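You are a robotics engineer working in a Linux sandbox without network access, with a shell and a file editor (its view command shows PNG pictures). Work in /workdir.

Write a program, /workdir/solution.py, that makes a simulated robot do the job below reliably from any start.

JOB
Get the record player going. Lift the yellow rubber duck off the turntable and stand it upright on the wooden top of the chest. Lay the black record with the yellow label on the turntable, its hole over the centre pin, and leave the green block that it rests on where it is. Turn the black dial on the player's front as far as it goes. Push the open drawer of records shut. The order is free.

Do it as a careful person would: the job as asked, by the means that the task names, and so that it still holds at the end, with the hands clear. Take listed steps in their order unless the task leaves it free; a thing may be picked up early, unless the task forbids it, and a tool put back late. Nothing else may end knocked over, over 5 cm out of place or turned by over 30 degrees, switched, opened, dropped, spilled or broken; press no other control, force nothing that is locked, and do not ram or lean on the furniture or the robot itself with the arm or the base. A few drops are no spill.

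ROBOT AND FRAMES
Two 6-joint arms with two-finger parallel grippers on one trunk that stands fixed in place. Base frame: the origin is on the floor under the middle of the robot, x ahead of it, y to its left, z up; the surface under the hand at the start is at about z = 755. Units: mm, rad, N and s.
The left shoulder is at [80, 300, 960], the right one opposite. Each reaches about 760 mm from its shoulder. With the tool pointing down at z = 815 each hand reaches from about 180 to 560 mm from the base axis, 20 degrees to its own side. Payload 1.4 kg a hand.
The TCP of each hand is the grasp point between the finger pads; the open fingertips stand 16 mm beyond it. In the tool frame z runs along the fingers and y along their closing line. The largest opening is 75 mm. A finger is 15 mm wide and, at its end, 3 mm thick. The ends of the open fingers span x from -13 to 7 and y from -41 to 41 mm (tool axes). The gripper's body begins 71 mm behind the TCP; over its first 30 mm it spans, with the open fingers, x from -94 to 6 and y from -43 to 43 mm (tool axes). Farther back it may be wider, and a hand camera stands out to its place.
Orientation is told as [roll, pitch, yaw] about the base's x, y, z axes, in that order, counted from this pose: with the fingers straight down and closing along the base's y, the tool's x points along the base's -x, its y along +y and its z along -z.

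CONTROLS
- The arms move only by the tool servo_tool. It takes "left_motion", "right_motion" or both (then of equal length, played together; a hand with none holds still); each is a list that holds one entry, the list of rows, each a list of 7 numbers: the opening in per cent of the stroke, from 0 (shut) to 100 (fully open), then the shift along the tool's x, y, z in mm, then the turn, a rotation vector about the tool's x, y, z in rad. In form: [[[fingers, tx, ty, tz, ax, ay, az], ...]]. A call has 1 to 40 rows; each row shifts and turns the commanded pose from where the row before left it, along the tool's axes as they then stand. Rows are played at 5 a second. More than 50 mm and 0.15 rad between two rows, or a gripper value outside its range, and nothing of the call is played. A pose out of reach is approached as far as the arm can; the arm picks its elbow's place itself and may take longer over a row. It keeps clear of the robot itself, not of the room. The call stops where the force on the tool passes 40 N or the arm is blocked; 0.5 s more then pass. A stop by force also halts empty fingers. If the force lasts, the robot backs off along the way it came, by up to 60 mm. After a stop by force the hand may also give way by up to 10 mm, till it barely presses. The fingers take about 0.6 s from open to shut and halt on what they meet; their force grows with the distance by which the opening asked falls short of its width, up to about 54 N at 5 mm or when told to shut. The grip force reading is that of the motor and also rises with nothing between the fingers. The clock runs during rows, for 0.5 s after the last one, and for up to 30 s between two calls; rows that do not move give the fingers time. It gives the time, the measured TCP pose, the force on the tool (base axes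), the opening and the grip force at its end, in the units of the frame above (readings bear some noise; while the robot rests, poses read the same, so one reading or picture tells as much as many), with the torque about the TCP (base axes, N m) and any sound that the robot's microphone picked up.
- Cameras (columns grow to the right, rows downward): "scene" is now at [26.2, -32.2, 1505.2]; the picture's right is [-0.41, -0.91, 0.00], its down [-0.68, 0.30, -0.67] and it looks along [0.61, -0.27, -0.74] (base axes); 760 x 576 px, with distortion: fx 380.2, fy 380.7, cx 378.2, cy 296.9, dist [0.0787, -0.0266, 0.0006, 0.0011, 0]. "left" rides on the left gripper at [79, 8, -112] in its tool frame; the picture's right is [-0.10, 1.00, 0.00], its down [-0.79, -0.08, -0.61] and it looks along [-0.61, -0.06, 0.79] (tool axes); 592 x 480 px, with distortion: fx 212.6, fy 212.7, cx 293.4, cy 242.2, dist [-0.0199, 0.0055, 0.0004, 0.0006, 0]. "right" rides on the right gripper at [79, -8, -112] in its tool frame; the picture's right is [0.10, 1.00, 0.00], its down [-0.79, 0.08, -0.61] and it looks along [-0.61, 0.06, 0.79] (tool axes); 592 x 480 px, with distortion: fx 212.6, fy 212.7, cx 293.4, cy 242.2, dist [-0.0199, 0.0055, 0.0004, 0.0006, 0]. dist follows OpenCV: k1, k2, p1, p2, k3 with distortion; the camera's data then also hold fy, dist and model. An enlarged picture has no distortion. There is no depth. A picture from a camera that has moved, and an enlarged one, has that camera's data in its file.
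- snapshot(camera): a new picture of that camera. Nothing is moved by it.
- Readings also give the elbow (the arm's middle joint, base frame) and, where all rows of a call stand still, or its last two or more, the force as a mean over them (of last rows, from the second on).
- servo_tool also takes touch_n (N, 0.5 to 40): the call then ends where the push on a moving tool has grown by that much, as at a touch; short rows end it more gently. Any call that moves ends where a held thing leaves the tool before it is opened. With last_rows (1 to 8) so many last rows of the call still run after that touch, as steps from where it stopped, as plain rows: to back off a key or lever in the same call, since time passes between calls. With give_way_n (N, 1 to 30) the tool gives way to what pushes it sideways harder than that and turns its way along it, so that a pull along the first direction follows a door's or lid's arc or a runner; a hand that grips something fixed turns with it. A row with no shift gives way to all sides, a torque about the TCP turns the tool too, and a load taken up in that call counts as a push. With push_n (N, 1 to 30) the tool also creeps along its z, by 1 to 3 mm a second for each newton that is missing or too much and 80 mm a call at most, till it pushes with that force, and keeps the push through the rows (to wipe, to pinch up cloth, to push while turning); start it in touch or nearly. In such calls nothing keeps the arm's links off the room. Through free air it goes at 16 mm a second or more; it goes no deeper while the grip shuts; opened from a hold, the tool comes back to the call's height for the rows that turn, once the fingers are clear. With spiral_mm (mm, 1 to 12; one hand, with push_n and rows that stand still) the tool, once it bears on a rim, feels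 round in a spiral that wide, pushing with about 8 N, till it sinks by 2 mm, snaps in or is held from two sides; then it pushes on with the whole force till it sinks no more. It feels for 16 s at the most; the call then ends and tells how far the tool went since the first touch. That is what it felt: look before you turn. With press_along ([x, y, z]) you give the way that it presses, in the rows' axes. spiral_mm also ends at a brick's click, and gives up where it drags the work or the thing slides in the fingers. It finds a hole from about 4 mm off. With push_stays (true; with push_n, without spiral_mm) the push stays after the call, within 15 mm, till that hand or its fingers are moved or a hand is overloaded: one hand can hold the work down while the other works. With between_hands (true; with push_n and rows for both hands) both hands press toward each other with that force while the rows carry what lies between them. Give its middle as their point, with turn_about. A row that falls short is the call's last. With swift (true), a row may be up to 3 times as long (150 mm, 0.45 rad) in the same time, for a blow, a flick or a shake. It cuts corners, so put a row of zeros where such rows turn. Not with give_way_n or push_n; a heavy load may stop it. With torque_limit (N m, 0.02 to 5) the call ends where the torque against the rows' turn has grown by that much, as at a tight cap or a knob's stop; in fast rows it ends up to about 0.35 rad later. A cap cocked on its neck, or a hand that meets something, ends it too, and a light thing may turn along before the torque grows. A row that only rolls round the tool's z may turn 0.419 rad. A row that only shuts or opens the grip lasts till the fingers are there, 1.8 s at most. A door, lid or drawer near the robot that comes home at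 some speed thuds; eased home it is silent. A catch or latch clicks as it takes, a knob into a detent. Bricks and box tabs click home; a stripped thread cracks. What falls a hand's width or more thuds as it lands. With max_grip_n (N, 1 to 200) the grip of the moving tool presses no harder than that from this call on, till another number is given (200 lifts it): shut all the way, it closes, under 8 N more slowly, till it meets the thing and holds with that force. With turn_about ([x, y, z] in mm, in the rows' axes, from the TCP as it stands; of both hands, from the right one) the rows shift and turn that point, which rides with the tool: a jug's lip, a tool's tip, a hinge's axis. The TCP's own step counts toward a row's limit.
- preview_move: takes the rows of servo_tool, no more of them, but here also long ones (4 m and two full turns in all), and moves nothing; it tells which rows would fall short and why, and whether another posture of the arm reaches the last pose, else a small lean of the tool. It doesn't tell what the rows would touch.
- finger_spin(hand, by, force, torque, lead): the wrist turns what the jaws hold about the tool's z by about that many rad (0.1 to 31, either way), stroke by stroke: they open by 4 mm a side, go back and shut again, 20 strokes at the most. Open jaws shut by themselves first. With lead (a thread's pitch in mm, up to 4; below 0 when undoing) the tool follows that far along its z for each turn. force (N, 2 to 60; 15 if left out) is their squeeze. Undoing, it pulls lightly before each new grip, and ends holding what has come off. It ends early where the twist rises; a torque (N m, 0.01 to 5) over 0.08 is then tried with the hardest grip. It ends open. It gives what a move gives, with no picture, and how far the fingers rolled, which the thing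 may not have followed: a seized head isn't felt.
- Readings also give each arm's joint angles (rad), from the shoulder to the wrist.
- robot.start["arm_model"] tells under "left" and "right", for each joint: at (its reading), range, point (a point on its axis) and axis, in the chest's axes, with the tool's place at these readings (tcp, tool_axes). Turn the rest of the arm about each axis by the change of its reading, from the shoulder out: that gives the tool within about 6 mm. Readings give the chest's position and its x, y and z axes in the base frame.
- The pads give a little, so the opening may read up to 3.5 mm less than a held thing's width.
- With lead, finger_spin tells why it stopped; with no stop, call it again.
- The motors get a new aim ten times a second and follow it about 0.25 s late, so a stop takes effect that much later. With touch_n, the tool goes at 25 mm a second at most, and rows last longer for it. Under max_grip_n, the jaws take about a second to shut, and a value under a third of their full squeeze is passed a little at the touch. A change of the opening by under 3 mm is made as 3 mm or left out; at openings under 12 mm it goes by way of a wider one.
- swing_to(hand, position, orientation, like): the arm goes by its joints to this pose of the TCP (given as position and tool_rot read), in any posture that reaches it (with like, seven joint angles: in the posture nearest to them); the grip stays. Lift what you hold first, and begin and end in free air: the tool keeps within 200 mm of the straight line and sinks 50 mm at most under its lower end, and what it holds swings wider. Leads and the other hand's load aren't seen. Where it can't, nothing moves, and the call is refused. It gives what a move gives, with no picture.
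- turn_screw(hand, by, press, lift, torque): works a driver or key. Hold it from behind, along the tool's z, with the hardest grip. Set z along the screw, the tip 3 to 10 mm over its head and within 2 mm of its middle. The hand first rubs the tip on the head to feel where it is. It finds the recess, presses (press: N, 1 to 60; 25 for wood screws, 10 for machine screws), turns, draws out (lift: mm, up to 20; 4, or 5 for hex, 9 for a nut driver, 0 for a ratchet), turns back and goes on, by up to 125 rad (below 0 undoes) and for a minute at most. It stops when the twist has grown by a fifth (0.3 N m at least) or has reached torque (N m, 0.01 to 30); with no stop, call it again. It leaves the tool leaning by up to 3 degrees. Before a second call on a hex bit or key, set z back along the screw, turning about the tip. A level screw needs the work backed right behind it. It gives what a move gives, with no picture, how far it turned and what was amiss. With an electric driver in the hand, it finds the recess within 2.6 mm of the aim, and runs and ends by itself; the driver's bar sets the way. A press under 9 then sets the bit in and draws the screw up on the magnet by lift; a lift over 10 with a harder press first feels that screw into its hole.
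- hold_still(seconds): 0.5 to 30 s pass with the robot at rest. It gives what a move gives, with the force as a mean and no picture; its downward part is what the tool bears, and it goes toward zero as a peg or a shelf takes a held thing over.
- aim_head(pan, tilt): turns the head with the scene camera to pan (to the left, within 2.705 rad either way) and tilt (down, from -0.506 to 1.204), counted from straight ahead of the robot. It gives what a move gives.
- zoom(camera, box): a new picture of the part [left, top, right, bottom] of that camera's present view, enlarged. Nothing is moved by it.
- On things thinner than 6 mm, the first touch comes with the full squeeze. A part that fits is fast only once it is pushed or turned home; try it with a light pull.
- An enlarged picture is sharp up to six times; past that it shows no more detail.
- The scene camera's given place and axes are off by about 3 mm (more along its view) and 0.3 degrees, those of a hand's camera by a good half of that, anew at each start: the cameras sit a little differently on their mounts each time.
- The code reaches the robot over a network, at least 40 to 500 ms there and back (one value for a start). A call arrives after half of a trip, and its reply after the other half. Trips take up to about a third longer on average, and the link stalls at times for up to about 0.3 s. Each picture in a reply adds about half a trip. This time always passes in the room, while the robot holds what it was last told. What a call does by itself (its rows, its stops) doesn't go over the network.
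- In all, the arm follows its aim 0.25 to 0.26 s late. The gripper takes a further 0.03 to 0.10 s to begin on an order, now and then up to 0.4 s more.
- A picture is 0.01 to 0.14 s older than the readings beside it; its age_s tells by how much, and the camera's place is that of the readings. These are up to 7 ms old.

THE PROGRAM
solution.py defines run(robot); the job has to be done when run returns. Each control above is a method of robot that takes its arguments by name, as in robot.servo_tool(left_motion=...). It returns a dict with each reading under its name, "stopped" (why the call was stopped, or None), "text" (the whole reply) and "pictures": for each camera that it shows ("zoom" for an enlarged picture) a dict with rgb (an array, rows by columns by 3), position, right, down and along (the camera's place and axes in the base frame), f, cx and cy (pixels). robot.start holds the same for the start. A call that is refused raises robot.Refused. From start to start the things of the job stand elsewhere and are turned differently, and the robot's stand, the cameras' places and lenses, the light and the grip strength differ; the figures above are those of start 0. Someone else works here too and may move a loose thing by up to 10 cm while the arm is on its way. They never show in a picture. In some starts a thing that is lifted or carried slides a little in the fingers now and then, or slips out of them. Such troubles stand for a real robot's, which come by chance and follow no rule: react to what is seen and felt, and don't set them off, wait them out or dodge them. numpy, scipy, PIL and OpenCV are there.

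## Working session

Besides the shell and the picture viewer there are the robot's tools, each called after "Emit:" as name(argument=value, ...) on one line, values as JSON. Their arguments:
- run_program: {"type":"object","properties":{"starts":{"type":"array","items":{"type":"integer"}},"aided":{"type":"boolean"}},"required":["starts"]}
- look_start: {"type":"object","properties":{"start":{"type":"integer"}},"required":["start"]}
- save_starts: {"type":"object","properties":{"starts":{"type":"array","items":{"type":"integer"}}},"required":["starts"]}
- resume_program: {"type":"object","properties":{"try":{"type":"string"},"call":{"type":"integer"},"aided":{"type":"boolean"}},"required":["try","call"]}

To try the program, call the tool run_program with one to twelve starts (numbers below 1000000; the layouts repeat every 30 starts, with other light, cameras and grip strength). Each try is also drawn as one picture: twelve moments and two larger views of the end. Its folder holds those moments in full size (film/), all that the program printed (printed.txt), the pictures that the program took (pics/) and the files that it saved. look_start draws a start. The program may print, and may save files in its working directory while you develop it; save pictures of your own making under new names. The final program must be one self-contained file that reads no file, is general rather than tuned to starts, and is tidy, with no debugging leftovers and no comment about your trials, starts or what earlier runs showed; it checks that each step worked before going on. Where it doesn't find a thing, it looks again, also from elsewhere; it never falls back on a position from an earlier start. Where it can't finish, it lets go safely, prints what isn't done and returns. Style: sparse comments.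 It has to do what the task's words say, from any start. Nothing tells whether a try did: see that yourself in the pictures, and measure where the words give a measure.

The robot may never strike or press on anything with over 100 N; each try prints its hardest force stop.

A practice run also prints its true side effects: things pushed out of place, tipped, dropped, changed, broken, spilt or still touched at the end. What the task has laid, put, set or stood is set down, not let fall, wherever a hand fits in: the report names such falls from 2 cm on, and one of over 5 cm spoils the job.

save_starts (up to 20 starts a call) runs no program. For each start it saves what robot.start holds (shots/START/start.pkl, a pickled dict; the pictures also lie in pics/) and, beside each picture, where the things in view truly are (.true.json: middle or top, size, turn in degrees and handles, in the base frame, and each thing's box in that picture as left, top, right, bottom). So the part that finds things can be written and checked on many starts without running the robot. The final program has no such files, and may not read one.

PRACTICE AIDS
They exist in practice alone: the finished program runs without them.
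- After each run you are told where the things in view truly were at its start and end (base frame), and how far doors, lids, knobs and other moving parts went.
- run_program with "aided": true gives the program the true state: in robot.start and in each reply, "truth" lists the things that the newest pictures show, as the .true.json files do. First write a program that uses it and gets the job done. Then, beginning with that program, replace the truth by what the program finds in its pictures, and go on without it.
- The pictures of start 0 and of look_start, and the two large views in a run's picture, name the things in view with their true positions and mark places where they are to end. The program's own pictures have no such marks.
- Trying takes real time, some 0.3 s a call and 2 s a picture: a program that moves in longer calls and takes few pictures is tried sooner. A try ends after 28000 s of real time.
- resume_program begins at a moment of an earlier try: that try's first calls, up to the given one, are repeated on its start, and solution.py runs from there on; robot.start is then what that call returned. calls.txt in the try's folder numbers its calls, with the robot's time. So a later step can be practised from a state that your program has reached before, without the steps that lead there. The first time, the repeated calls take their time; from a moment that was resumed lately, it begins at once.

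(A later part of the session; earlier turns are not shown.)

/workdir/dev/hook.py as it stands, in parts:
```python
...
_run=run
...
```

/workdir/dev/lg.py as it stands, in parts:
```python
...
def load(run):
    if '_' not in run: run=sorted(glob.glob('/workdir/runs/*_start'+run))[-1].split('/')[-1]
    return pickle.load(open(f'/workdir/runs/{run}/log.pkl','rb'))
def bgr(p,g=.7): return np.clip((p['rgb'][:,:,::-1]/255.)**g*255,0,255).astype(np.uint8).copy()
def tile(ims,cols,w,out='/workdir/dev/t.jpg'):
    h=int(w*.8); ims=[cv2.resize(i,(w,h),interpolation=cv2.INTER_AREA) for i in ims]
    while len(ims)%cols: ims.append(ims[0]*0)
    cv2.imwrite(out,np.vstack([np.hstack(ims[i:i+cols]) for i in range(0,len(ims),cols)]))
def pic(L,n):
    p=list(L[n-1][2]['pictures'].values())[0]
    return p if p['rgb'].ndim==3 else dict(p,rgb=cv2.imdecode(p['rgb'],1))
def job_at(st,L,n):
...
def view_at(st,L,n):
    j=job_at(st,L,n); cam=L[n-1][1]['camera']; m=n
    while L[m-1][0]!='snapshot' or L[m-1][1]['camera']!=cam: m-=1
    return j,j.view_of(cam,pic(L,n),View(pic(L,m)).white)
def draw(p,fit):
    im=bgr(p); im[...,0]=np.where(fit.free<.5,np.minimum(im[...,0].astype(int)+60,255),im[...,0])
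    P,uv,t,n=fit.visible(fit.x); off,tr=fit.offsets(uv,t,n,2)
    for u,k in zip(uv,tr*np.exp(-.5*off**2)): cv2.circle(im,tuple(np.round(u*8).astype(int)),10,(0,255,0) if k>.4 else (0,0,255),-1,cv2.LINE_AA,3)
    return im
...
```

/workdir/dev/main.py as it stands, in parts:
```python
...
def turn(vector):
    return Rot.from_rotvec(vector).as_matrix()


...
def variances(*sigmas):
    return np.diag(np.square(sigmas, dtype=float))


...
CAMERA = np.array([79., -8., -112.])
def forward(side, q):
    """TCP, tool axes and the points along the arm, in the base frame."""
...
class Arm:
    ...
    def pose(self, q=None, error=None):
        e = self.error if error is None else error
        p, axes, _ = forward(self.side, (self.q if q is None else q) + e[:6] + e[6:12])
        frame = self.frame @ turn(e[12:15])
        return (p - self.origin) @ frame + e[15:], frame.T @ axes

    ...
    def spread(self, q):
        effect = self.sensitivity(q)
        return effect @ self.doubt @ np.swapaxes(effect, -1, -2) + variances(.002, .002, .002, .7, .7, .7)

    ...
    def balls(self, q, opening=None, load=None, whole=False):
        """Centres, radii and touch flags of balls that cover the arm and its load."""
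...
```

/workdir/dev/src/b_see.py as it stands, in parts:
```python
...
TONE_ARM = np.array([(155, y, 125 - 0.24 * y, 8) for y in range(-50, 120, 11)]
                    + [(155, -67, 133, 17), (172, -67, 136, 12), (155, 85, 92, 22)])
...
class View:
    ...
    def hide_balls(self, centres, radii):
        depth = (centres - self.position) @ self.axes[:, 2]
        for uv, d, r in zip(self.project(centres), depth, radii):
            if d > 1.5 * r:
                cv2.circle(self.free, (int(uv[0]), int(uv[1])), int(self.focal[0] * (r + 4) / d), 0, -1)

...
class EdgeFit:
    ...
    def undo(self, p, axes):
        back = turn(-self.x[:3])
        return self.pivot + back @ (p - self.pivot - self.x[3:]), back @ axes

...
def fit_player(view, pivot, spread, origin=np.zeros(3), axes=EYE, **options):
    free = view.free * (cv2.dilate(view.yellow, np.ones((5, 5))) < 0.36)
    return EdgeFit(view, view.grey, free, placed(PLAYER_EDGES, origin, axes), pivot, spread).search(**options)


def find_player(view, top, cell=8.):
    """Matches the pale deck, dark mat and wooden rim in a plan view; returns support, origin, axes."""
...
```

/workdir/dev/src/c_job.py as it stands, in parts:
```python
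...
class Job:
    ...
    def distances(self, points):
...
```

Emit:
run_program(starts=[9,21,7,18], aided=true)

```text
start 9: the program ran to its end; ended at 301 s after 188 calls; force stops 1, the hardest at 40 N; side effects: none; picture: runs/011_start9/film.png
truly, at the start (base frame, mm): rubber duck middle [791.0, -38.0, 879.0], turned -37.0 degrees; music chest top top [646.0, -286.0, 758.0], turned -129.0 degrees; valse record middle [485.0, -297.0, 819.0], turned -39.0 degrees; turntable top [747.0, -72.0, 842.0], turned -129.0 degrees; record player dial middle [542.0, -92.0, 798.0], turned to 0.0 degrees (shut 0.0, open 60.0); records drawer middle [692.0, -45.0, 629.0], slid to 70.0 (shut 0.0, open 299.0); block of soap middle [485.0, -297.0, 788.0], turned -39.0 degrees; tone arm middle [672.0, -211.0, 872.0], turned to -13.6 degrees (shut -14.0, open 0.0); cards drawer middle [473.0, -424.0, 629.0], slid to 0.0 (shut 0.0, open 299.0); tone arm pivot middle [714.0, -245.0, 857.0], turned to 0.0 degrees (shut 0.0, open 36.0); record player middle [721.0, -103.0, 800.0], turned -129.0 degrees; record player cord middle [794.0, -345.0, 775.0]; tango record middle [594.0, -88.0, 593.0], turned -31.0 degrees; turntable middle [747.0, -72.0, 836.0], turned to 0.0 degrees (shut 0.0, open 360.0); record player plug middle [813.0, -423.0, 858.0], turned -129.0 degrees; maps drawer middle [473.0, -424.0, 477.0], slid to 0.0 (shut 0.0, open 299.0)
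truly, at the end (base frame, mm): rubber duck middle [647.0, -433.0, 795.0], turned 179.0 degrees; music chest top top [646.0, -286.0, 758.0], turned -129.0 degrees; valse record middle [746.0, -72.0, 843.0], turned 38.0 degrees; turntable top [747.0, -72.0, 842.0], turned 140.0 degrees; record player dial middle [542.0, -92.0, 798.0], turned to 60.0 degrees (shut 0.0, open 60.0); records drawer middle [746.0, -89.0, 629.0], slid to 0.0 (shut 0.0, open 299.0); tone arm middle [672.0, -211.0, 872.0], turned to -13.7 degrees (shut -14.0, open 0.0); tone arm pivot middle [714.0, -245.0, 857.0], turned to 0.0 degrees (shut 0.0, open 36.0)
truly, parts that move: record player dial turns from 0 (shut) to 60 (open) degrees: 0 at the start, 0 to 60 on the way, 60 at the end; records drawer slides from 0 (shut) to 299 (open) mm: 70 at the start, 0 to 70 on the way, 0 at the end; tone arm turns from -14 (shut) to 0 (open) degrees: -13.6 at the start, -13.7 to -13.6 on the way, -13.7 at the end; cards drawer slides from 0 (shut) to 299 (open) mm: 0 at the start, 0 to 0 on the way, 0 at the end; tone arm pivot turns from 0 (shut) to 36 (open) degrees: 0 at the start, 0 to 0 on the way, 0 at the end; turntable turns from 0 (shut) to 360 (open) degrees: 0 at the start, -220 to 7635.6 on the way, 7635.6 at the end; maps drawer slides from 0 (shut) to 299 (open) mm: 0 at the start, 0 to 0 on the way, 0 at the end; candles drawer slides from 0 (shut) to 299 (open) mm: 0 at the start, 0 to 0 on the way, 0 at the end
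Done.

start 21: the program ran to its end; ended at 240 s after 133 calls; force stops 0; side effects: none; picture: runs/011_start21/film.png
truly, at the start (base frame, mm): rubber duck middle [560.0, -553.0, 888.0], turned -4.0 degrees; music chest top top [321.0, -667.0, 766.0], turned -174.0 degrees; valse record middle [199.0, -562.0, 827.0], turned -84.0 degrees; turntable top [544.0, -585.0, 850.0], turned -174.0 degrees; record player dial middle [384.0, -456.0, 806.0], turned to 0.0 degrees (shut 0.0, open 60.0); records drawer middle [523.0, -528.0, 637.0], slid to 70.0 (shut 0.0, open 299.0); block of soap middle [199.0, -562.0, 796.0], turned -84.0 degrees; tone arm middle [393.0, -632.0, 880.0], turned to -13.6 degrees (shut -14.0, open 0.0); tone arm pivot middle [399.0, -686.0, 865.0], turned to 0.0 degrees (shut 0.0, open 36.0); cards drawer middle [101.0, -644.0, 637.0], slid to 0.0 (shut 0.0, open 299.0); record player cord middle [385.0, -813.0, 783.0]; record player plug middle [344.0, -882.0, 866.0], turned -174.0 degrees; record player middle [504.0, -589.0, 808.0], turned -174.0 degrees; turntable middle [544.0, -585.0, 844.0], turned to 0.0 degrees (shut 0.0, open 360.0); tango record middle [424.0, -489.0, 601.0], turned -76.0 degrees; maps drawer middle [101.0, -644.0, 485.0], slid to 0.0 (shut 0.0, open 299.0)
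truly, at the end (base frame, mm): rubber duck middle [228.0, -766.0, 803.0], turned -6.0 degrees; music chest top top [321.0, -667.0, 766.0], turned -174.0 degrees; valse record middle [544.0, -585.0, 851.0], turned -40.0 degrees; turntable top [544.0, -585.0, 850.0], turned 179.0 degrees; record player dial middle [384.0, -456.0, 806.0], turned to 60.0 degrees (shut 0.0, open 60.0); records drawer middle [531.0, -597.0, 637.0], slid to -0.0 (shut 0.0, open 299.0)
truly, parts that move: record player dial turns from 0 (shut) to 60 (open) degrees: 0 at the start, 0 to 60 on the way, 60 at the end; records drawer slides from 0 (shut) to 299 (open) mm: 70 at the start, -0 to 70 on the way, -0 at the end; tone arm turns from -14 (shut) to 0 (open) degrees: -13.6 at the start, -13.7 to -13.6 on the way, -13.7 at the end; tone arm pivot turns from 0 (shut) to 36 (open) degrees: 0 at the start, 0 to 0 on the way, 0 at the end; cards drawer slides from 0 (shut) to 299 (open) mm: 0 at the start, 0 to 0 on the way, 0 at the end; turntable turns from 0 (shut) to 360 (open) degrees: 0 at the start, -2.1 to 2708.7 on the way, 2708.7 at the end; maps drawer slides from 0 (shut) to 299 (open) mm: 0 at the start, 0 to 0 on the way, 0 at the end; candles drawer slides from 0 (shut) to 299 (open) mm: 0 at the start, 0 to 0 on the way, 0 at the end
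Hitch: the duck is not in sight.
Hitch: the duck is not in sight.
Not done: the duck does not stand on the chest.

start 7: the program ran to its end; ended at 229 s after 120 calls; force stops 0; side effects: none; picture: runs/011_start7/film.png
truly, at the start (base frame, mm): rubber duck middle [721.0, -74.0, 885.0], turned 160.0 degrees; music chest top top [631.0, -258.0, 763.0], turned -135.0 degrees; valse record middle [470.0, -251.0, 824.0], turned -45.0 degrees; turntable top [754.0, -56.0, 847.0], turned -135.0 degrees; record player dial middle [549.0, -53.0, 803.0], turned to 0.0 degrees (shut 0.0, open 60.0); records drawer middle [703.0, -23.0, 635.0], slid to 70.0 (shut 0.0, open 299.0); block of soap middle [470.0, -251.0, 793.0], turned -45.0 degrees; cards drawer middle [444.0, -376.0, 635.0], slid to 0.0 (shut 0.0, open 299.0); tone arm middle [665.0, -186.0, 878.0], turned to -13.6 degrees (shut -14.0, open 0.0); tone arm pivot middle [704.0, -225.0, 862.0], turned to 0.0 degrees (shut 0.0, open 36.0); record player cord middle [772.0, -332.0, 780.0]; record player plug middle [783.0, -412.0, 863.0], turned -135.0 degrees; record player middle [726.0, -84.0, 805.0], turned -135.0 degrees; maps drawer middle [444.0, -376.0, 483.0], slid to 0.0 (shut 0.0, open 299.0); tango record middle [601.0, -55.0, 598.0], turned -37.0 degrees; turntable middle [754.0, -56.0, 842.0], turned to 0.0 degrees (shut 0.0, open 360.0)
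truly, at the end (base frame, mm): rubber duck middle [660.0, -386.0, 801.0], turned 156.0 degrees; music chest top top [631.0, -258.0, 763.0], turned -135.0 degrees; valse record middle [755.0, -56.0, 848.0], turned 97.0 degrees; turntable top [754.0, -56.0, 847.0], turned -7.0 degrees; record player dial middle [549.0, -53.0, 803.0], turned to 60.0 degrees (shut 0.0, open 60.0); records drawer middle [752.0, -73.0, 635.0], slid to -0.0 (shut 0.0, open 299.0); block of soap middle [470.0, -251.0, 793.0], turned -45.0 degrees; record player plug middle [783.0, -412.0, 863.0], turned -135.0 degrees; tone arm pivot middle [704.0, -225.0, 862.0], turned to 0.0 degrees (shut 0.0, open 36.0); tone arm middle [665.0, -186.0, 878.0], turned to -13.7 degrees (shut -14.0, open 0.0); record player cord middle [772.0, -332.0, 780.0]; cards drawer middle [444.0, -376.0, 635.0], slid to 0.0 (shut 0.0, open 299.0); record player middle [726.0, -84.0, 805.0], turned -135.0 degrees; turntable middle [754.0, -56.0, 842.0], turned to 5992.0 degrees (shut 0.0, open 360.0); java record middle [783.0, -241.0, 598.0], turned 150.0 degrees; maps drawer middle [444.0, -376.0, 483.0], slid to 0.0 (shut 0.0, open 299.0)
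truly, parts that move: record player dial turns from 0 (shut) to 60 (open) degrees: 0 at the start, 0 to 60 on the way, 60 at the end; records drawer slides from 0 (shut) to 299 (open) mm: 70 at the start, -0 to 70 on the way, -0 at the end; cards drawer slides from 0 (shut) to 299 (open) mm: 0 at the start, 0 to 0 on the way, 0 at the end; tone arm turns from -14 (shut) to 0 (open) degrees: -13.6 at the start, -13.7 to -13.6 on the way, -13.7 at the end; tone arm pivot turns from 0 (shut) to 36 (open) degrees: 0 at the start, 0 to 0 on the way, 0 at the end; maps drawer slides from 0 (shut) to 299 (open) mm: 0 at the start, 0 to 0 on the way, 0 at the end; turntable turns from 0 (shut) to 360 (open) degrees: 0 at the start, 0 to 5992 on the way, 5992 at the end; candles drawer slides from 0 (shut) to 299 (open) mm: 0 at the start, 0 to 0 on the way, 0 at the end
Done.

start 18: the program ran to its end; ended at 23 s after 12 calls; force stops 0; side effects: none; picture: runs/011_start18/film.png
truly, at the start (base frame, mm): rubber duck middle [485.0, -597.0, 872.0], turned -129.0 degrees; music chest top top [251.0, -638.0, 750.0], turned -174.0 degrees; valse record middle [129.0, -533.0, 811.0], turned -84.0 degrees; turntable top [474.0, -556.0, 834.0], turned -174.0 degrees; record player dial middle [314.0, -426.0, 790.0], turned to 0.0 degrees (shut 0.0, open 60.0); records drawer middle [453.0, -498.0, 622.0], slid to 70.0 (shut 0.0, open 299.0); tone arm middle [322.0, -603.0, 865.0], turned to -13.6 degrees (shut -14.0, open 0.0); block of soap middle [129.0, -533.0, 780.0], turned -84.0 degrees; tone arm pivot middle [329.0, -657.0, 849.0], turned to 0.0 degrees (shut 0.0, open 36.0); record player middle [434.0, -560.0, 792.0], turned -174.0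 degrees; turntable middle [474.0, -556.0, 829.0], turned to 0.0 degrees (shut 0.0, open 360.0); record player plug middle [274.0, -853.0, 850.0], turned -174.0 degrees; record player cord middle [315.0, -783.0, 767.0]; cards drawer middle [31.0, -615.0, 622.0], slid to 0.0 (shut 0.0, open 299.0)
truly, at the end (base frame, mm): rubber duck middle [485.0, -597.0, 872.0], turned -129.0 degrees; music chest top top [251.0, -638.0, 750.0], turned -174.0 degrees; valse record middle [129.0, -533.0, 811.0], turned -84.0 degrees; turntable top [474.0, -556.0, 834.0], turned -174.0 degrees; record player dial middle [314.0, -426.0, 790.0], turned to 0.0 degrees (shut 0.0, open 60.0); records drawer middle [453.0, -498.0, 622.0], slid to 70.0 (shut 0.0, open 299.0); block of soap middle [129.0, -533.0, 780.0], turned -84.0 degrees; tone arm middle [322.0, -603.0, 865.0], turned to -13.6 degrees (shut -14.0, open 0.0); tone arm pivot middle [329.0, -657.0, 849.0], turned to 0.0 degrees (shut 0.0, open 36.0); record player middle [434.0, -560.0, 792.0], turned -174.0 degrees; turntable middle [474.0, -556.0, 829.0], turned to 0.0 degrees (shut 0.0, open 360.0); tango record middle [353.0, -460.0, 585.0], turned -76.0 degrees; cards drawer middle [31.0, -615.0, 622.0], slid to 0.0 (shut 0.0, open 299.0)
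truly, parts that move: record player dial turns from 0 (shut) to 60 (open) degrees: 0 at the start, 0 to 0 on the way, 0 at the end; records drawer slides from 0 (shut) to 299 (open) mm: 70 at the start, 70 to 70 on the way, 70 at the end; tone arm turns from -14 (shut) to 0 (open) degrees: -13.6 at the start, -13.6 to -13.6 on the way, -13.6 at the end; tone arm pivot turns from 0 (shut) to 36 (open) degrees: 0 at the start, 0 to 0 on the way, 0 at the end; turntable turns from 0 (shut) to 360 (open) degrees: 0 at the start, 0 to 0 on the way, 0 at the end; cards drawer slides from 0 (shut) to 299 (open) mm: 0 at the start, 0 to 0 on the way, 0 at the end
Stopped: the record player was not found.
Not done: the drawer is not shut; the duck does not stand on the chest; the record is not on the pin; the dial is not at its stop.
```

```bash
cd /workdir; cat > dev/sh.sh <<'E'
#!/bin/bash
# sh.sh RUN from to : compact log between call numbers
f=$(ls -d /workdir/runs/*_start$1 2>/dev/null | tail -1)/dev.txt; [ -d /workdir/runs/$1 ] && f=/workdir/runs/$1/dev.txt
awk -v a=$2 -v b=$3 '/^  #/{n=substr($1,2)+0} n>=a&&n<=b' $f | grep -v "^learn" | sed -E 's/ q \[[^]]*\]//; s/ +/ /g; s/\[ /[/g; s/<_run.*main//; s/ t[0-9]+ / /' | cut -c1-${4:-150}
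E
chmod +x dev/sh.sh; grep -A12 "^anchor" runs/011_start7/dev.txt | cut -c1-150| head -14; grep -n "stopped\|reach," runs/011_start*/dev.txt | cut -c1-400;  dev/sh.sh 9 36 62; grep "duck" runs/011_start21/dev.txt | tail -22 | grep -v "#" | head -8
```

```text
anchor [0. 0. 0. 0. 0. 0.] 
ue: [0.04, 0.0, 0.04]
right_width: 75.0
right_grasp_force: 0.1
right_joint angles: [-0.079, 0.799, 0.0, 0.569, 1.15, 0.888, -0.309]
right_elbow: [268.8, -316.1, 1143.9]
chest position: [-0.1, -0.1, 960.2]
chest axes: [[1.0, 0.0, 0.0], [0.0, 1.0, 0.0], [0.0, 0.0, 1.0]]
head pan, tilt: [-0.218, 1.035]
  #16 t32 line<_c 6 p [259.1   8.1 297.6] F [ 2 -2 -1] T [ 5  5 -3] w 75.0 0 q [ -8  91  27 138  89 -31]  
lead [ -4.  -9.   8. -11.  -2.   3.]
  #17 t34 line<_c 10 p [251.5  19.9 250.5] F [-3  5  2] T [ 0 -8 -1] w 75.0 0 q [ -8  72  84  97  88 -31]  
lead [ -4. -20.  16. -15.  -4.   8.]
runs/011_start9/dev.txt:48:  #23 t49 urge<shut_drawer 3 p [  67.  -182.2  -92.7] F [5 0 2] T [-6  3  2] w 0.0 0 q [ 74 156 114 -62 263  39] stopped in row 3 (right hand): the force on the tool passed its limit at 40 N (the readings are from after the stop); the commanded pose is now the measured one ['heard: thud']
 #36 settle<line<wheel_duck<pick_du 1 p [5.3 -89.6 106.7] F [11 -3 3] T [4 3 3] w 0.0 0 
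 #37 settle<line<wheel_duck<pick_du 1 p [6.2 -87.2 107.8] F [6 -2 2] T [4 3 -6] w 0.0 0 
 #38 settle<line<wheel_duck<pick_du 1 p [6.1 -87.2 107.4] F [11 -4 2] T [5 7 -6] w 0.0 0 
 #39 settle<line<wheel_duck<pick_du 1 p [6.1 -87.2 107.4] F [8 -3 1] T [6 7 1] w 0.0 0 
 #40 line<wheel_duck<pick_duck<move 6 p [0. -87.9 107. ] F [-8 2 1] T [-2 -7 2] w 0.0 0 
 #41 wheel_duck<pick_duck<move_duck 31 p [79.7 -30.1 98.1] F [-4 2 0] T [0 -10 -5] w 0.0 0 
 #42 line<wheel_duck<pick_duck<move 6 p [86.7 -32.8 141.5] F [1 -1 -3] T [4 5 -2] w 0.0 0 
 #43 park<survey<pick_duck<move_duc 19 p [222.3 -108.7 498.5] F [-4 3 3] T [3 3 0] w 0.0 0 
 #44 snapshot scene survey<pick_duck<move_duck TRUE duck [-32 -22 122] y169 t1
 #45 zoom scene survey<pick_duck<move_duck 
fit_player 290/317 [-0. 0. 0.] [-0. 0. 0.] strain 0 
find_label 0.96 [338.8 -58.7 61.4] n [0.1 0.2] 
 #46 zoom scene survey<pick_duck<move_duck 
find_label 1.00 [339.9 -59. 60.7] n [0.1 0.1] 
find_duck 0.84 [-33.7 -21.7 84.7] 167 
 #47 zoom scene survey<pick_duck<move_duck 
fit_duck 0.91 [-32.4 -21.7 85.2] 170 
survey duck [-32.4 -21.7 85.2] 170 record [339.9 -59. 60.7] n [0.1 0.1] drawer 0.0 [1.4s]
duck_grasps -inf 
best the platter 15
 #48 grip<wheel_duck<pick_duck<move 1 p [222.9 -108.1 498.5] F [-2 1 2] T [5 2 1] w 0.0 0 
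 #49 go<wheel_duck<pick_duck<move_d 19 p [8.5 -89.9 143.5] F [-1 0 1] T [-11 0 2] w 0.0 0 
 #50 settle<go<wheel_duck<pick_duck 1 p [9.2 -87.5 140.4] F [0 0 1] T [-5 -3 3] w 0.0 0 
go [6.5 -88.8 137. ] az 128 pitch 30 yz -60.0 
 #51 snapshot right sight_player<wheel_duck<pick_d 
fit_player 36/95 [0.5 0.6 -0.1] [-0.2 0.5 5.1] strain 1 
 #52 line<wheel_duck<pick_duck<move 3 p [9.1 -87.7 108. ] F [-3 1 1] T [0 -9 0] w 0.0 0 
 #53 settle<line<wheel_duck<pick_du 1 p [7.1 -87.6 105.9] F [15 -4 3] T [3 6 -8] w 0.0 0 
 #54 settle<line<wheel_duck<pick_du 1 p [5. -87.5 106.7] F [7 -2 2] T [8 6 -2] w 0.0 0 
 #55 settle<line<wheel_duck<pick_du 1 p [5. -87.5 106.7] F [0 0 2] T [10 -1 -5] w 0.0 0 
 #56 settle<line<wheel_duck<pick_du 1 p [5.3 -88.9 106.7] F [8 -3 2] T [5 3 2] w 0.0 0 
 #57 line<wheel_duck<pick_duck<move 5 p [1.7 -84.3 106.2] F [10 -3 4] T [-3 7 -1] w 0.0 0 
 #58 wheel_duck<pick_duck<move_duck 31 p [80.2 -31.6 96.4] F [-2 0 0] T [6 0 -4] w 0.0 0 
 #59 line<wheel_duck<pick_duck<move 6 p [87.2 -33.1 140.1] F [-1 0 -2] T [8 -1 0] w 0.0 0 
 #60 park<survey<pick_duck<move_duc 19 p [222.7 -108.9 498.8] F [-2 1 -1] T [11 3 3] w 0.0 0 
 #61 snapshot scene survey<pick_duck<move_duck TRUE duck [13 -36 122] y-114 t1
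 #62 zoom scene survey<pick_duck<move_duck 
fit_player 307/334 [-0. 0. 0.] [-0.1 -0. 0. ] strain 0 
find_label 0.95 [338.9 -58.7 61.4] n [0.2 0.2] 
find_duck 0.00 None 0 
survey duck None 173 record [341.2 -61.4  64.3] n [-0.1  0.1] drawer 1.0 
Hitch: the duck is not in sight.
find_duck 0.00 None 0 
survey duck None 173 record [341.2 -61.3  64.2] n [-0.1  0.1] drawer 1.0 
Hitch: the duck is not in sight.
find_duck 0.00 None 0 
survey duck None 173 record [341.2 -61.4  64.4] n [-0.1  0.1] drawer 1.0 
```

```bash
cd /workdir/dev; cat > q3.py <<'E'
from lg import *
ims=[]
st,L=load('011_start18')
for n,l in enumerate(L,1):
    if l[0]=='snapshot':
        j,v=view_at(st,L,n); s,o,A=find_player(v,st['right_position'][2]-128); print(n,s,o,d(np.arctan2(A[1,0],A[0,0])))
        if len(ims)<2: ims.append(bgr(pic(L,n)))
st,L=load('011_start21')
n=max(i for i,l in enumerate(L,1) if l[0]=='snapshot' and 'survey' in l[3])
j,v=view_at(st,L,n); im=bgr(pic(L,n)); im[...,0]=np.where(v.free<.5,np.minimum(im[...,0].astype(int)+60,255),im[...,0]); ims.append(im)
tile(ims,3,600)
E
python q3.py
```

```text
2 41.36801320283989 [ 334.5 -119.1  906.1] 100.87555968088863
4 43.27837508760812 [ 334.7 -117.8  906.2] 101.16334448366865
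6 54.66805350391029 [-283.6 -347.8  904.6] 96.05574934266734
8 53.40193615548277 [ 352.4 -105.2  912.1] 97.87695323110835
10 69.1920003391003 [-305.1 -339.3  906.8] 95.98273854881948
12 53.16889048344423 [ 688.9 -361.9  905.7] -172.9965369388824
```

View /workdir/dev/t.jpg

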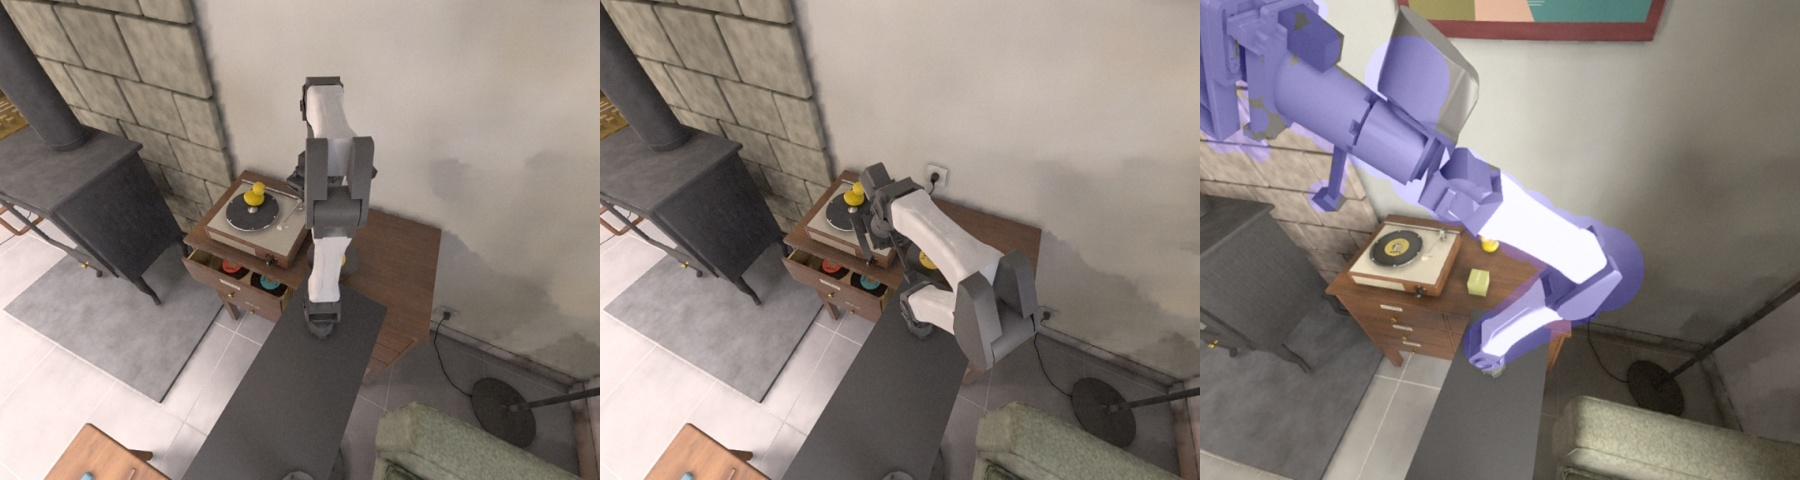

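```bash
cd /workdir/dev; grep "#\(19\|2[0-5]\|5[0-8]\) " ../runs/011_start9/dev.txt | cut -c1-160; grep -B1 -A1 "^fit_player" ../runs/011_start9/dev.txt | grep -A2 "snapshot right" | grep -v "^--" | cut -c1-110 | head -24; cat > q3.py <<'E'
from lg import *
ims=[]
st,L=load('011_start9')
n=51; j,v=view_at(st,L,n); p,A=j.arm.pose(); f=fit_player(v,p+A@CAMERA,j.arm.spread(j.arm.q),tries=5000); ims.append(draw(pic(L,n),f))
f=fit_player(v,p+A@CAMERA,variances(.03,.03,.03,10,10,10),tries=5000); ims.append(draw(pic(L,n),f)); print(f.support,f.seen,d(f.x[:3]),f.x[3:])
j=job_at(st,L,57); C,R,tp=j.arm.balls(j.arm.q)
for k,dd in j.distances(C).items(): print(k,(dd-R).min().round(),(dd-R).argmin(),end='; ')
tile(ims,2,640)
E
python q3.py
```

```text
  #19 t38 grip<shut_drawer 1 p [ 106.4 -247.4   98.2] F [3 1 2] T [0 0 1] w 0.0 0 q [  89   94  154    2  252 -134]  
  #20 t43 go<shut_drawer 24 p [  73.3 -280.5  -85.8] F [1 0 0] T [ 1 -3  3] w 0.0 0 q [ 94 150 114 -28 287  72]  
  #21 t47 line<shut_drawer 14 p [  65.8 -212.2  -91.7] F [ 7 -8  6] T [  8  -3 -15] w 0.0 0 q [ 80 155 115 -59 270  42]  
  #22 t48 urge<shut_drawer 4 p [  65.5 -198.   -90.8] F [ 5 -9  5] T [ 3  1 -8] w 0.0 0 q [ 77 155 114 -61 266  39]  
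  #23 t49 urge<shut_drawer 3 p [  67.  -182.2  -92.7] F [5 0 2] T [-6  3  2] w 0.0 0 q [ 74 156 114 -62 263  39] stopped in row 3 (right hand): the force on the
  #24 t51 line<shut_drawer 5 p [  77.2 -241.1  -89.9] F [-4  1 -5] T [-3 -1 10] w 0.0 0 q [ 86 152 117 -48 282  56]  
  #25 t57 park<survey 26 p [ 221.3 -107.1  496.3] F [-1  0 -1] T [ 1 10 -3] w 0.0 0 q [ 26  -2 162  -2 158   0]  
  #50 t96 settle<go<wheel_duck<pick_duck 1 p [  9.2 -87.5 140.4] F [0 0 1] T [-5 -3  3] w 0.0 0 q [  58  131   53   42  208 -122]  
  #51 snapshot right sight_player<wheel_duck<pick_d 
  #52 t97 line<wheel_duck<pick_duck<move 3 p [  9.1 -87.7 108. ] F [-3  1  1] T [ 0 -9  0] w 0.0 0 q [  58  134   61   31  208 -122]  
  #53 t98 settle<line<wheel_duck<pick_du 1 p [  7.1 -87.6 105.9] F [15 -4  3] T [ 3  6 -8] w 0.0 0 q [  58  135   60   31  208 -122]  
  #54 t99 settle<line<wheel_duck<pick_du 1 p [  5.  -87.5 106.7] F [ 7 -2  2] T [ 8  6 -2] w 0.0 0 q [  58  135   60   29  207 -122]  
  #55 t100 settle<line<wheel_duck<pick_du 1 p [  5.  -87.5 106.7] F [0 0 2] T [10 -1 -5] w 0.0 0 q [  58  135   60   29  207 -122]  
  #56 t101 settle<line<wheel_duck<pick_du 1 p [  5.3 -88.9 106.7] F [ 8 -3  2] T [5 3 2] w 0.0 0 q [  58  135   59   31  208 -121]  
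  #57 t102 line<wheel_duck<pick_duck<move 5 p [  1.7 -84.3 106.2] F [10 -3  4] T [-3  7 -1] w 0.0 0 q [  58  137   59   25  208 -122]  
  #58 t109 wheel_duck<pick_duck<move_duck 31 p [ 80.2 -31.6  96.4] F [-2  0  0] T [ 6  0 -4] w 0.0 0 q [  44  107  124  -14  196 -131]  
  #10 snapshot right sight_player<overview<calibrat 
fit_player 184/215 [-3.6 -3.5 -0.1] [  4.7  13.1 -16.3] strain 7 
learn [ 11 -25  -9 -43  18 -13   1  -3  -1  -2   2   0  -3   0   2] [  4.3 -15.1   2.5] 
  #12 snapshot right sight_player<overview<calibrat 
fit_player 166/189 [-1.2 -0.7  0.2] [-10.5   3.9   4.4] strain 6 
learn [ -5 -13  -7 -68   2 -29  -1  -1   1  -1   1  -2  -2   1   5] [  8.7 -22.4   4.2] 
  #15 snapshot right sight_player<overview<calibrat 
fit_player 198/241 [ 0.2 -0.1 -0.1] [-1.2  2.6  4.3] strain 2 
learn [ -3  -6 -10 -73   3 -24   1   3   1  -1  -1   2  -2   2   5] [ 10.5 -23.5   4.3] 
  #34 snapshot right sight_player<wheel_duck<pick_d  TRUE duck [-27  27 122] y91 t1
fit_player 25/87 [0.3 1.  0.1] [-1.2 -0.2  4.9] strain 1 
  #35 t68 line<wheel_duck<pick_duck<move 3 p [  7.7 -87.9 109.1] F [ 6 -1  2] T [ 0  0 -5] w 0.0 0 q [  58  13
  #51 snapshot right sight_player<wheel_duck<pick_d 
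fit_player 36/95 [ 0.5  0.6 -0.1] [-0.2  0.5  5.1] strain 1 
  #52 t97 line<wheel_duck<pick_duck<move 3 p [  9.1 -87.7 108. ] F [-3  1  1] T [ 0 -9  0] w 0.0 0 q [  58  13
  #68 snapshot right sight_player<wheel_duck<pick_d  TRUE duck [ 27 -26 121] y-104 t0
fit_player 39/101 [-0.1  0.7  0.6] [-2.9 -3.   2.7] strain 2 
  #69 t127 line<wheel_duck<pick_duck<move 3 p [ 11.5 -84.9 106.4] F [-2  0  2] T [-2 -7 -5] w 0.0 0 q [ 53 120
  #84 snapshot right sight_player<sight_duck<reach_ 
fit_player 132/166 [-0.1 -0.1  0. ] [-0.5 -1.6  0.6] strain 0 
learn [ -3  -6 -10 -74   3 -25  -1   1   0  -2   0  -1  -2   2   5] [ 10.8 -23.1   4. ] 
  #90 snapshot right sight_player<sight_duck<reach_ 
fit_player 135/192 [ 0.  -0.1 -0.3] [ 1.7 -0.7  1.6] strain 4 
learn [ -3  -7  -9 -73   2 -25  -1   4  -1  -6  -3  -2  -2   2   5] [ 10.3 -22.6   3.3] 
77.17179860536025 89 [ 0.4  0.5 -0.3] [ 10.4 -11.2  11.5]
chest 98.0 11; drawer 130.0 11; knobs 215.0 33; player 26.0 11; turntable 14.0 11; dial 85.0 36; tone arm 26.0 5; walls 192.0 52; robot 193.0 71; head 57.0 38; duck 17.0 39; record 149.0 5; block 186.0 5; 
```

View /workdir/dev/t.jpg

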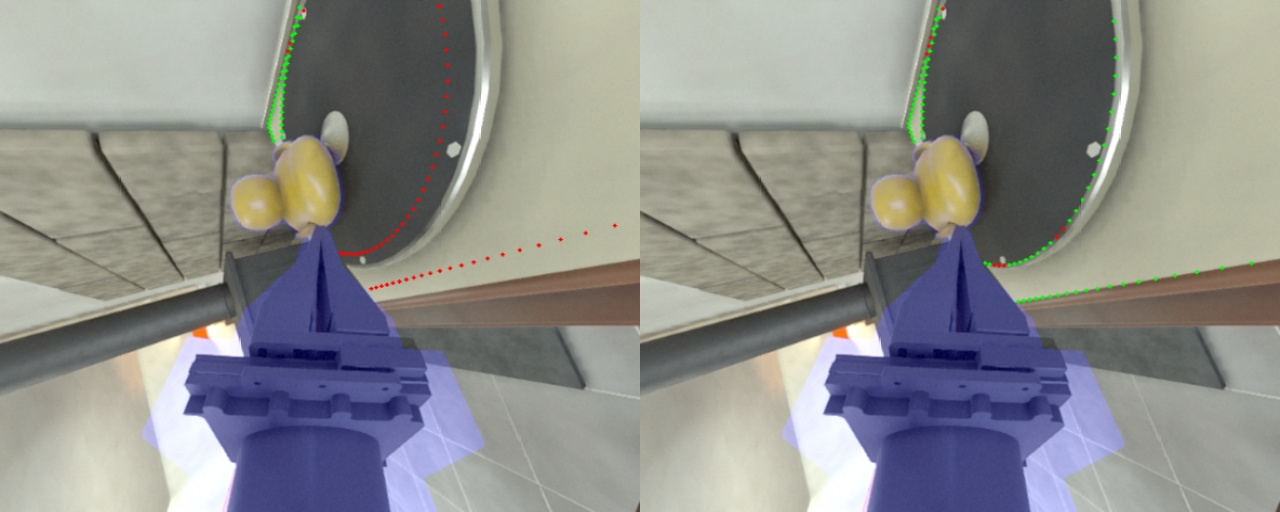

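```bash
cd /workdir/dev; cat > e1.py <<'E'
from lg import *
import os
from multiprocessing import Pool
def one(r):
    st,L=load(r); out=[]; Q=lambda o:np.array(o['right_joint angles'])[[0,1,3,4,5,6]]
    prev=Q(st); way=np.zeros(6)
    for n,l in enumerate(L,1):
        if 'right_width' in l[2]:
            q=Q(l[2]); way=np.where(np.abs(q-prev)>.004,np.sign(q-prev),way); prev=q
        if l[0]=='snapshot' and l[1]['camera']=='right':
            j,v=view_at(st,L,n); v.hide_balls(TONE_ARM[:,:3],TONE_ARM[:,3]); p,A=j.arm.pose(); S=j.arm.spread(j.arm.q)
            f=max((fit_player(v,p+A@CAMERA,S+k*k*variances(.012,.012,.012,4,4,4),tries=4000) for k in (1,2.5)),key=lambda f:f.support)
            if f.support>max(40,.55*f.seen):
                out.append(dict(n=n,q=j.arm.q,pose=f.undo(p,A),info=f.information,origin=j.arm.origin,frame=j.arm.frame,way=way,tag=l[3],sup=f.support,x=f.x))
    return r,out
if __name__=='__main__':
    D=pickle.load(open('e1.pkl','rb')) if os.path.exists('e1.pkl') else {}
    with Pool(2) as P: D.update(P.map(one,[r for r in sys.argv[1:]]))
    pickle.dump(D,open('e1.pkl','wb')); print({k:len(v) for k,v in D.items()})
E
OMP_NUM_THREADS=1 python e1.py 010_start7 010_start21 010_start10 011_start7 011_start21 011_start9
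cat > e2.py <<'E'
from lg import *
D=pickle.load(open('e1.pkl','rb'))
def grav(q):
    # potential energy gradient with rough masses
    def U(q):
        p,A,(sh,el,hu,kn,wr,un)=forward(-1,q)
        return 9.81e-3*(1.2*(sh+el)[2]/2+0.9*(hu+kn)[2]/2+0.45*(kn+wr)[2]/2+0.35*(wr+20*A[:,2])[2]+0.7*(wr+85*A[:,2])[2])
    return -np.array([(U(q+e*1e-4)-U(q))*1e4 for e in np.eye(6)])
def resid(o,dq,rig,mount):
    p,A,_=forward(-1,o['q']+dq); F=o['frame']@turn(rig[:3]); p=(p-o['origin'])@F+rig[3:]; A=F.T@A
    c=p+A@(CAMERA+mount[3:]); A=A@turn(mount[:3]); pt,At=o['pose']
    return np.r_[Rot.from_matrix(A@At.T).as_rotvec(),c-pt-At@CAMERA]
FE={'off':lambda o:np.ones(6),'grav':lambda o:grav(o['q']),'sg':lambda o:np.tanh(grav(o['q'])/.15),'way':lambda o:o['way'],'gain':lambda o:o['q']-[0,.8,1.6,0,1.57,0]}
def lin(o):
    r0=resid(o,np.zeros(6),np.zeros(6),np.zeros(6)); E=np.eye(6)*1e-4; z=np.zeros(6)
    return r0,[np.stack([(resid(o,*[e if k==m else z for m in range(3)])-r0)*1e4 for e in E],1) for k in range(3)]
if __name__=='__main__':
  for names,sig in ((('off',),[[.03,.03,.03,.06,.04,.06]]),(('off','grav'),[[.03,.03,.03,.06,.04,.06],[1e-6,.005,.005,.02,.02,.02]]),(('off','sg'),[[.03,.03,.03,.06,.04,.06],[.01]*6]),(('off','way'),[[.03,.03,.03,.06,.04,.06],[.005]*6]),(('off','gain'),[[.03,.03,.03,.06,.04,.06],[.01]*6])):
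    print(names)
    for r,obs in D.items():
        if len(obs)<8: continue
        S=np.r_[np.ravel(sig),.006,.006,.006,9,9,7,.004,.004,.004,2,2,2]; k=6*len(names)
        W=[np.linalg.cholesky(np.linalg.inv(np.linalg.inv(o['info']+1e-6*np.eye(6))+variances(.002,.002,.002,.7,.7,.7))).T for o in obs]; Fs=[np.array([FE[n](o) for n in names]) for o in obs]
        def f(u):
            x=u*S; return np.concatenate([u]+[w@resid(o,(x[:k].reshape(-1,6)*F).sum(0),x[k:k+6],x[k+6:]) for o,w,F in zip(obs,W,Fs)])
        s=least_squares(f,np.zeros(len(S)),loss='soft_l1',f_scale=3); x=s.x*S
        print(' ',r,len(obs),'chi %.0f'%(2*s.cost),np.round(x[:6]*1e3).astype(int),np.round(x[6:k]*1e3,1),x[k+3:k+6],x[k+9:])
E
python e2.py
```

```text
{'010_start7': 14, '010_start21': 15, '010_start10': 4, '011_start7': 11, '011_start21': 11, '011_start9': 16}
('off',)
  010_start7 14 chi 371 [-21  18 -43 131 -31  -9] [] [-9.7 -2.8 -5.2] [-3.6 -0.5 10. ]
  010_start21 15 chi 135 [  0  -2   6 -53 -31 -85] [] [ 3.8 -2.9 -2.7] [-3.   0.2  0.1]
  011_start7 11 chi 227 [-13  23 -23 112 -18   3] [] [-15.9   5.8  -1.7] [-1.6 -0.8  0.6]
  011_start21 11 chi 31 [  2  -2   7 -51 -32 -83] [] [ 3.1 -0.9 -1.6] [-2.9  0.2 -0.1]
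  011_start9 16 chi 467 [  -3  -21   70 -134   -5   -9] [] [ 0.7 -9.9  9.9] [-1.1 -1.  -8.1]
('off', 'grav')
  010_start7 14 chi 346 [-15 -26 -21 119 -23  -6] [-0.   3.  -3.  15.9  0.7  0. ] [-9.3 -0.7 -7.6] [-3.4 -1.  11.6]
  010_start21 15 chi 105 [  0  -8  11 -61 -31 -85] [-0.   0.6  0.2  9.   1.6  0. ] [ 1.8 -1.1 -1. ] [-2.5  0.3 -0.1]
  011_start7 11 chi 205 [-13 -12  -5 111 -19  -3] [ 0.   2.3 -3.7 10.6 -7.2  0. ] [-15.7   4.   -7. ] [-2.2 -1.7  1.3]
  011_start21 11 chi 17 [  0  -3  12 -61 -32 -84] [ 0.   0.2 -0.3  8.5  2.3 -0. ] [ 1.7 -1.2  0.3] [-2.2  0.3  0.3]
  011_start9 16 chi 330 [  -2 -113   82 -110    1  -21] [-0.   5.4 -2.6  8.8  8.7  0. ] [ -0.7 -12.6  -0.7] [-1.5 -1.6 -3.7]
('off', 'sg')
  010_start7 14 chi 327 [-21  17 -44  84 -31 -10] [-0.   1.8 -4.4 48.9 -4.  -0. ] [-8.2 -3.3 -7.3] [-3.4 -0.6 10.2]
  010_start21 15 chi 114 [  0   1   7 -62 -32 -85] [0.  0.2 0.8 7.5 0.1 0. ] [ 3.  -1.8 -0.3] [-2.5  0.4 -0. ]
  011_start7 11 chi 216 [-16  21 -25 103 -23  -2] [ 0.   2.3 -2.7 10.1 -6.1 -0. ] [-14.5   3.4  -5.1] [-2.  -1.3  0.2]
  011_start21 11 chi 20 [  0  -1   8 -60 -34 -84] [-0.  -0.1  0.9  7.5 -0.2 -0. ] [ 2.4 -1.4 -0.5] [-2.6  0.3  0.1]
  011_start9 16 chi 463 [  -2  -22   61 -133   -6   -8] [-0.  -2.3  5.7  1.1 -4.7  0. ] [ 1.7 -9.5  6.4] [-0.9 -1.4 -8.4]
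('off', 'way')
  010_start7 14 chi 291 [-19  15 -39 128 -32  -6] [-4.4 -1.6  0.6  2.1  0.4  1.2] [-9.7 -0.7 -7.4] [-3.1 -0.   8.3]
  010_start21 15 chi 113 [ -3  -5   5 -53 -28 -86] [-0.7 -0.8 -0.7 -1.1  5.2 -1.4] [ 4.2 -3.6 -4.9] [-3.   0.4  0. ]
  011_start7 11 chi 178 [-11  28 -29 117 -17   3] [-4.1 -2.  -0.5  1.5 -2.5  0.7] [-15.    6.    0.6] [-1.   0.7  2.6]
  011_start21 11 chi 29 [  2  -2   6 -52 -33 -83] [-0.5  0.1 -0.  -0.6  0.6 -1. ] [ 3.3 -1.1 -2. ] [-2.8  0.1 -0.2]
  011_start9 16 chi 433 [  -5  -25   66 -133   -6  -15] [-0.4  0.4 -3.3 -0.5  3.6  1.2] [  2.6 -13.5   6.9] [-1.6 -0.8 -5.5]
('off', 'gain')
  010_start7 14 chi 337 [-19  -1 -22 127 -29 -10] [ -2.4   4.4 -12.8  -2.5   1.3   1.7] [-14.4  -0.8  -8.6] [-4.3 -0.7  7.9]
  010_start21 15 chi 109 [  1  -5  17 -54 -30 -84] [ 0.3 -1.9 -8.3 -9.3 -1.5  1. ] [ 2.1 -0.5 -1.1] [-2.7  0.5 -0.8]
  011_start7 11 chi 174 [  0  15 -25 120 -13   0] [-24.3   5.1  -3.2   2.9  -1.7   8.5] [-20.3   6.1  -9.9] [-1.4 -2.6 -5.6]
  011_start21 11 chi 17 [  1  -6  14 -53 -32 -84] [ 1.3 -2.1 -4.5 -7.7 -0.2  1.5] [ 2.2 -1.1 -1.2] [-2.4  0.5  0. ]
  011_start9 16 chi 280 [  -9  -84  101 -115   -1  -19] [ 21.1  26.  -13.2  -8.5   2.7   0.7] [ -2.5 -10.1  -5.4] [-1.2 -1.  -2.2]
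```

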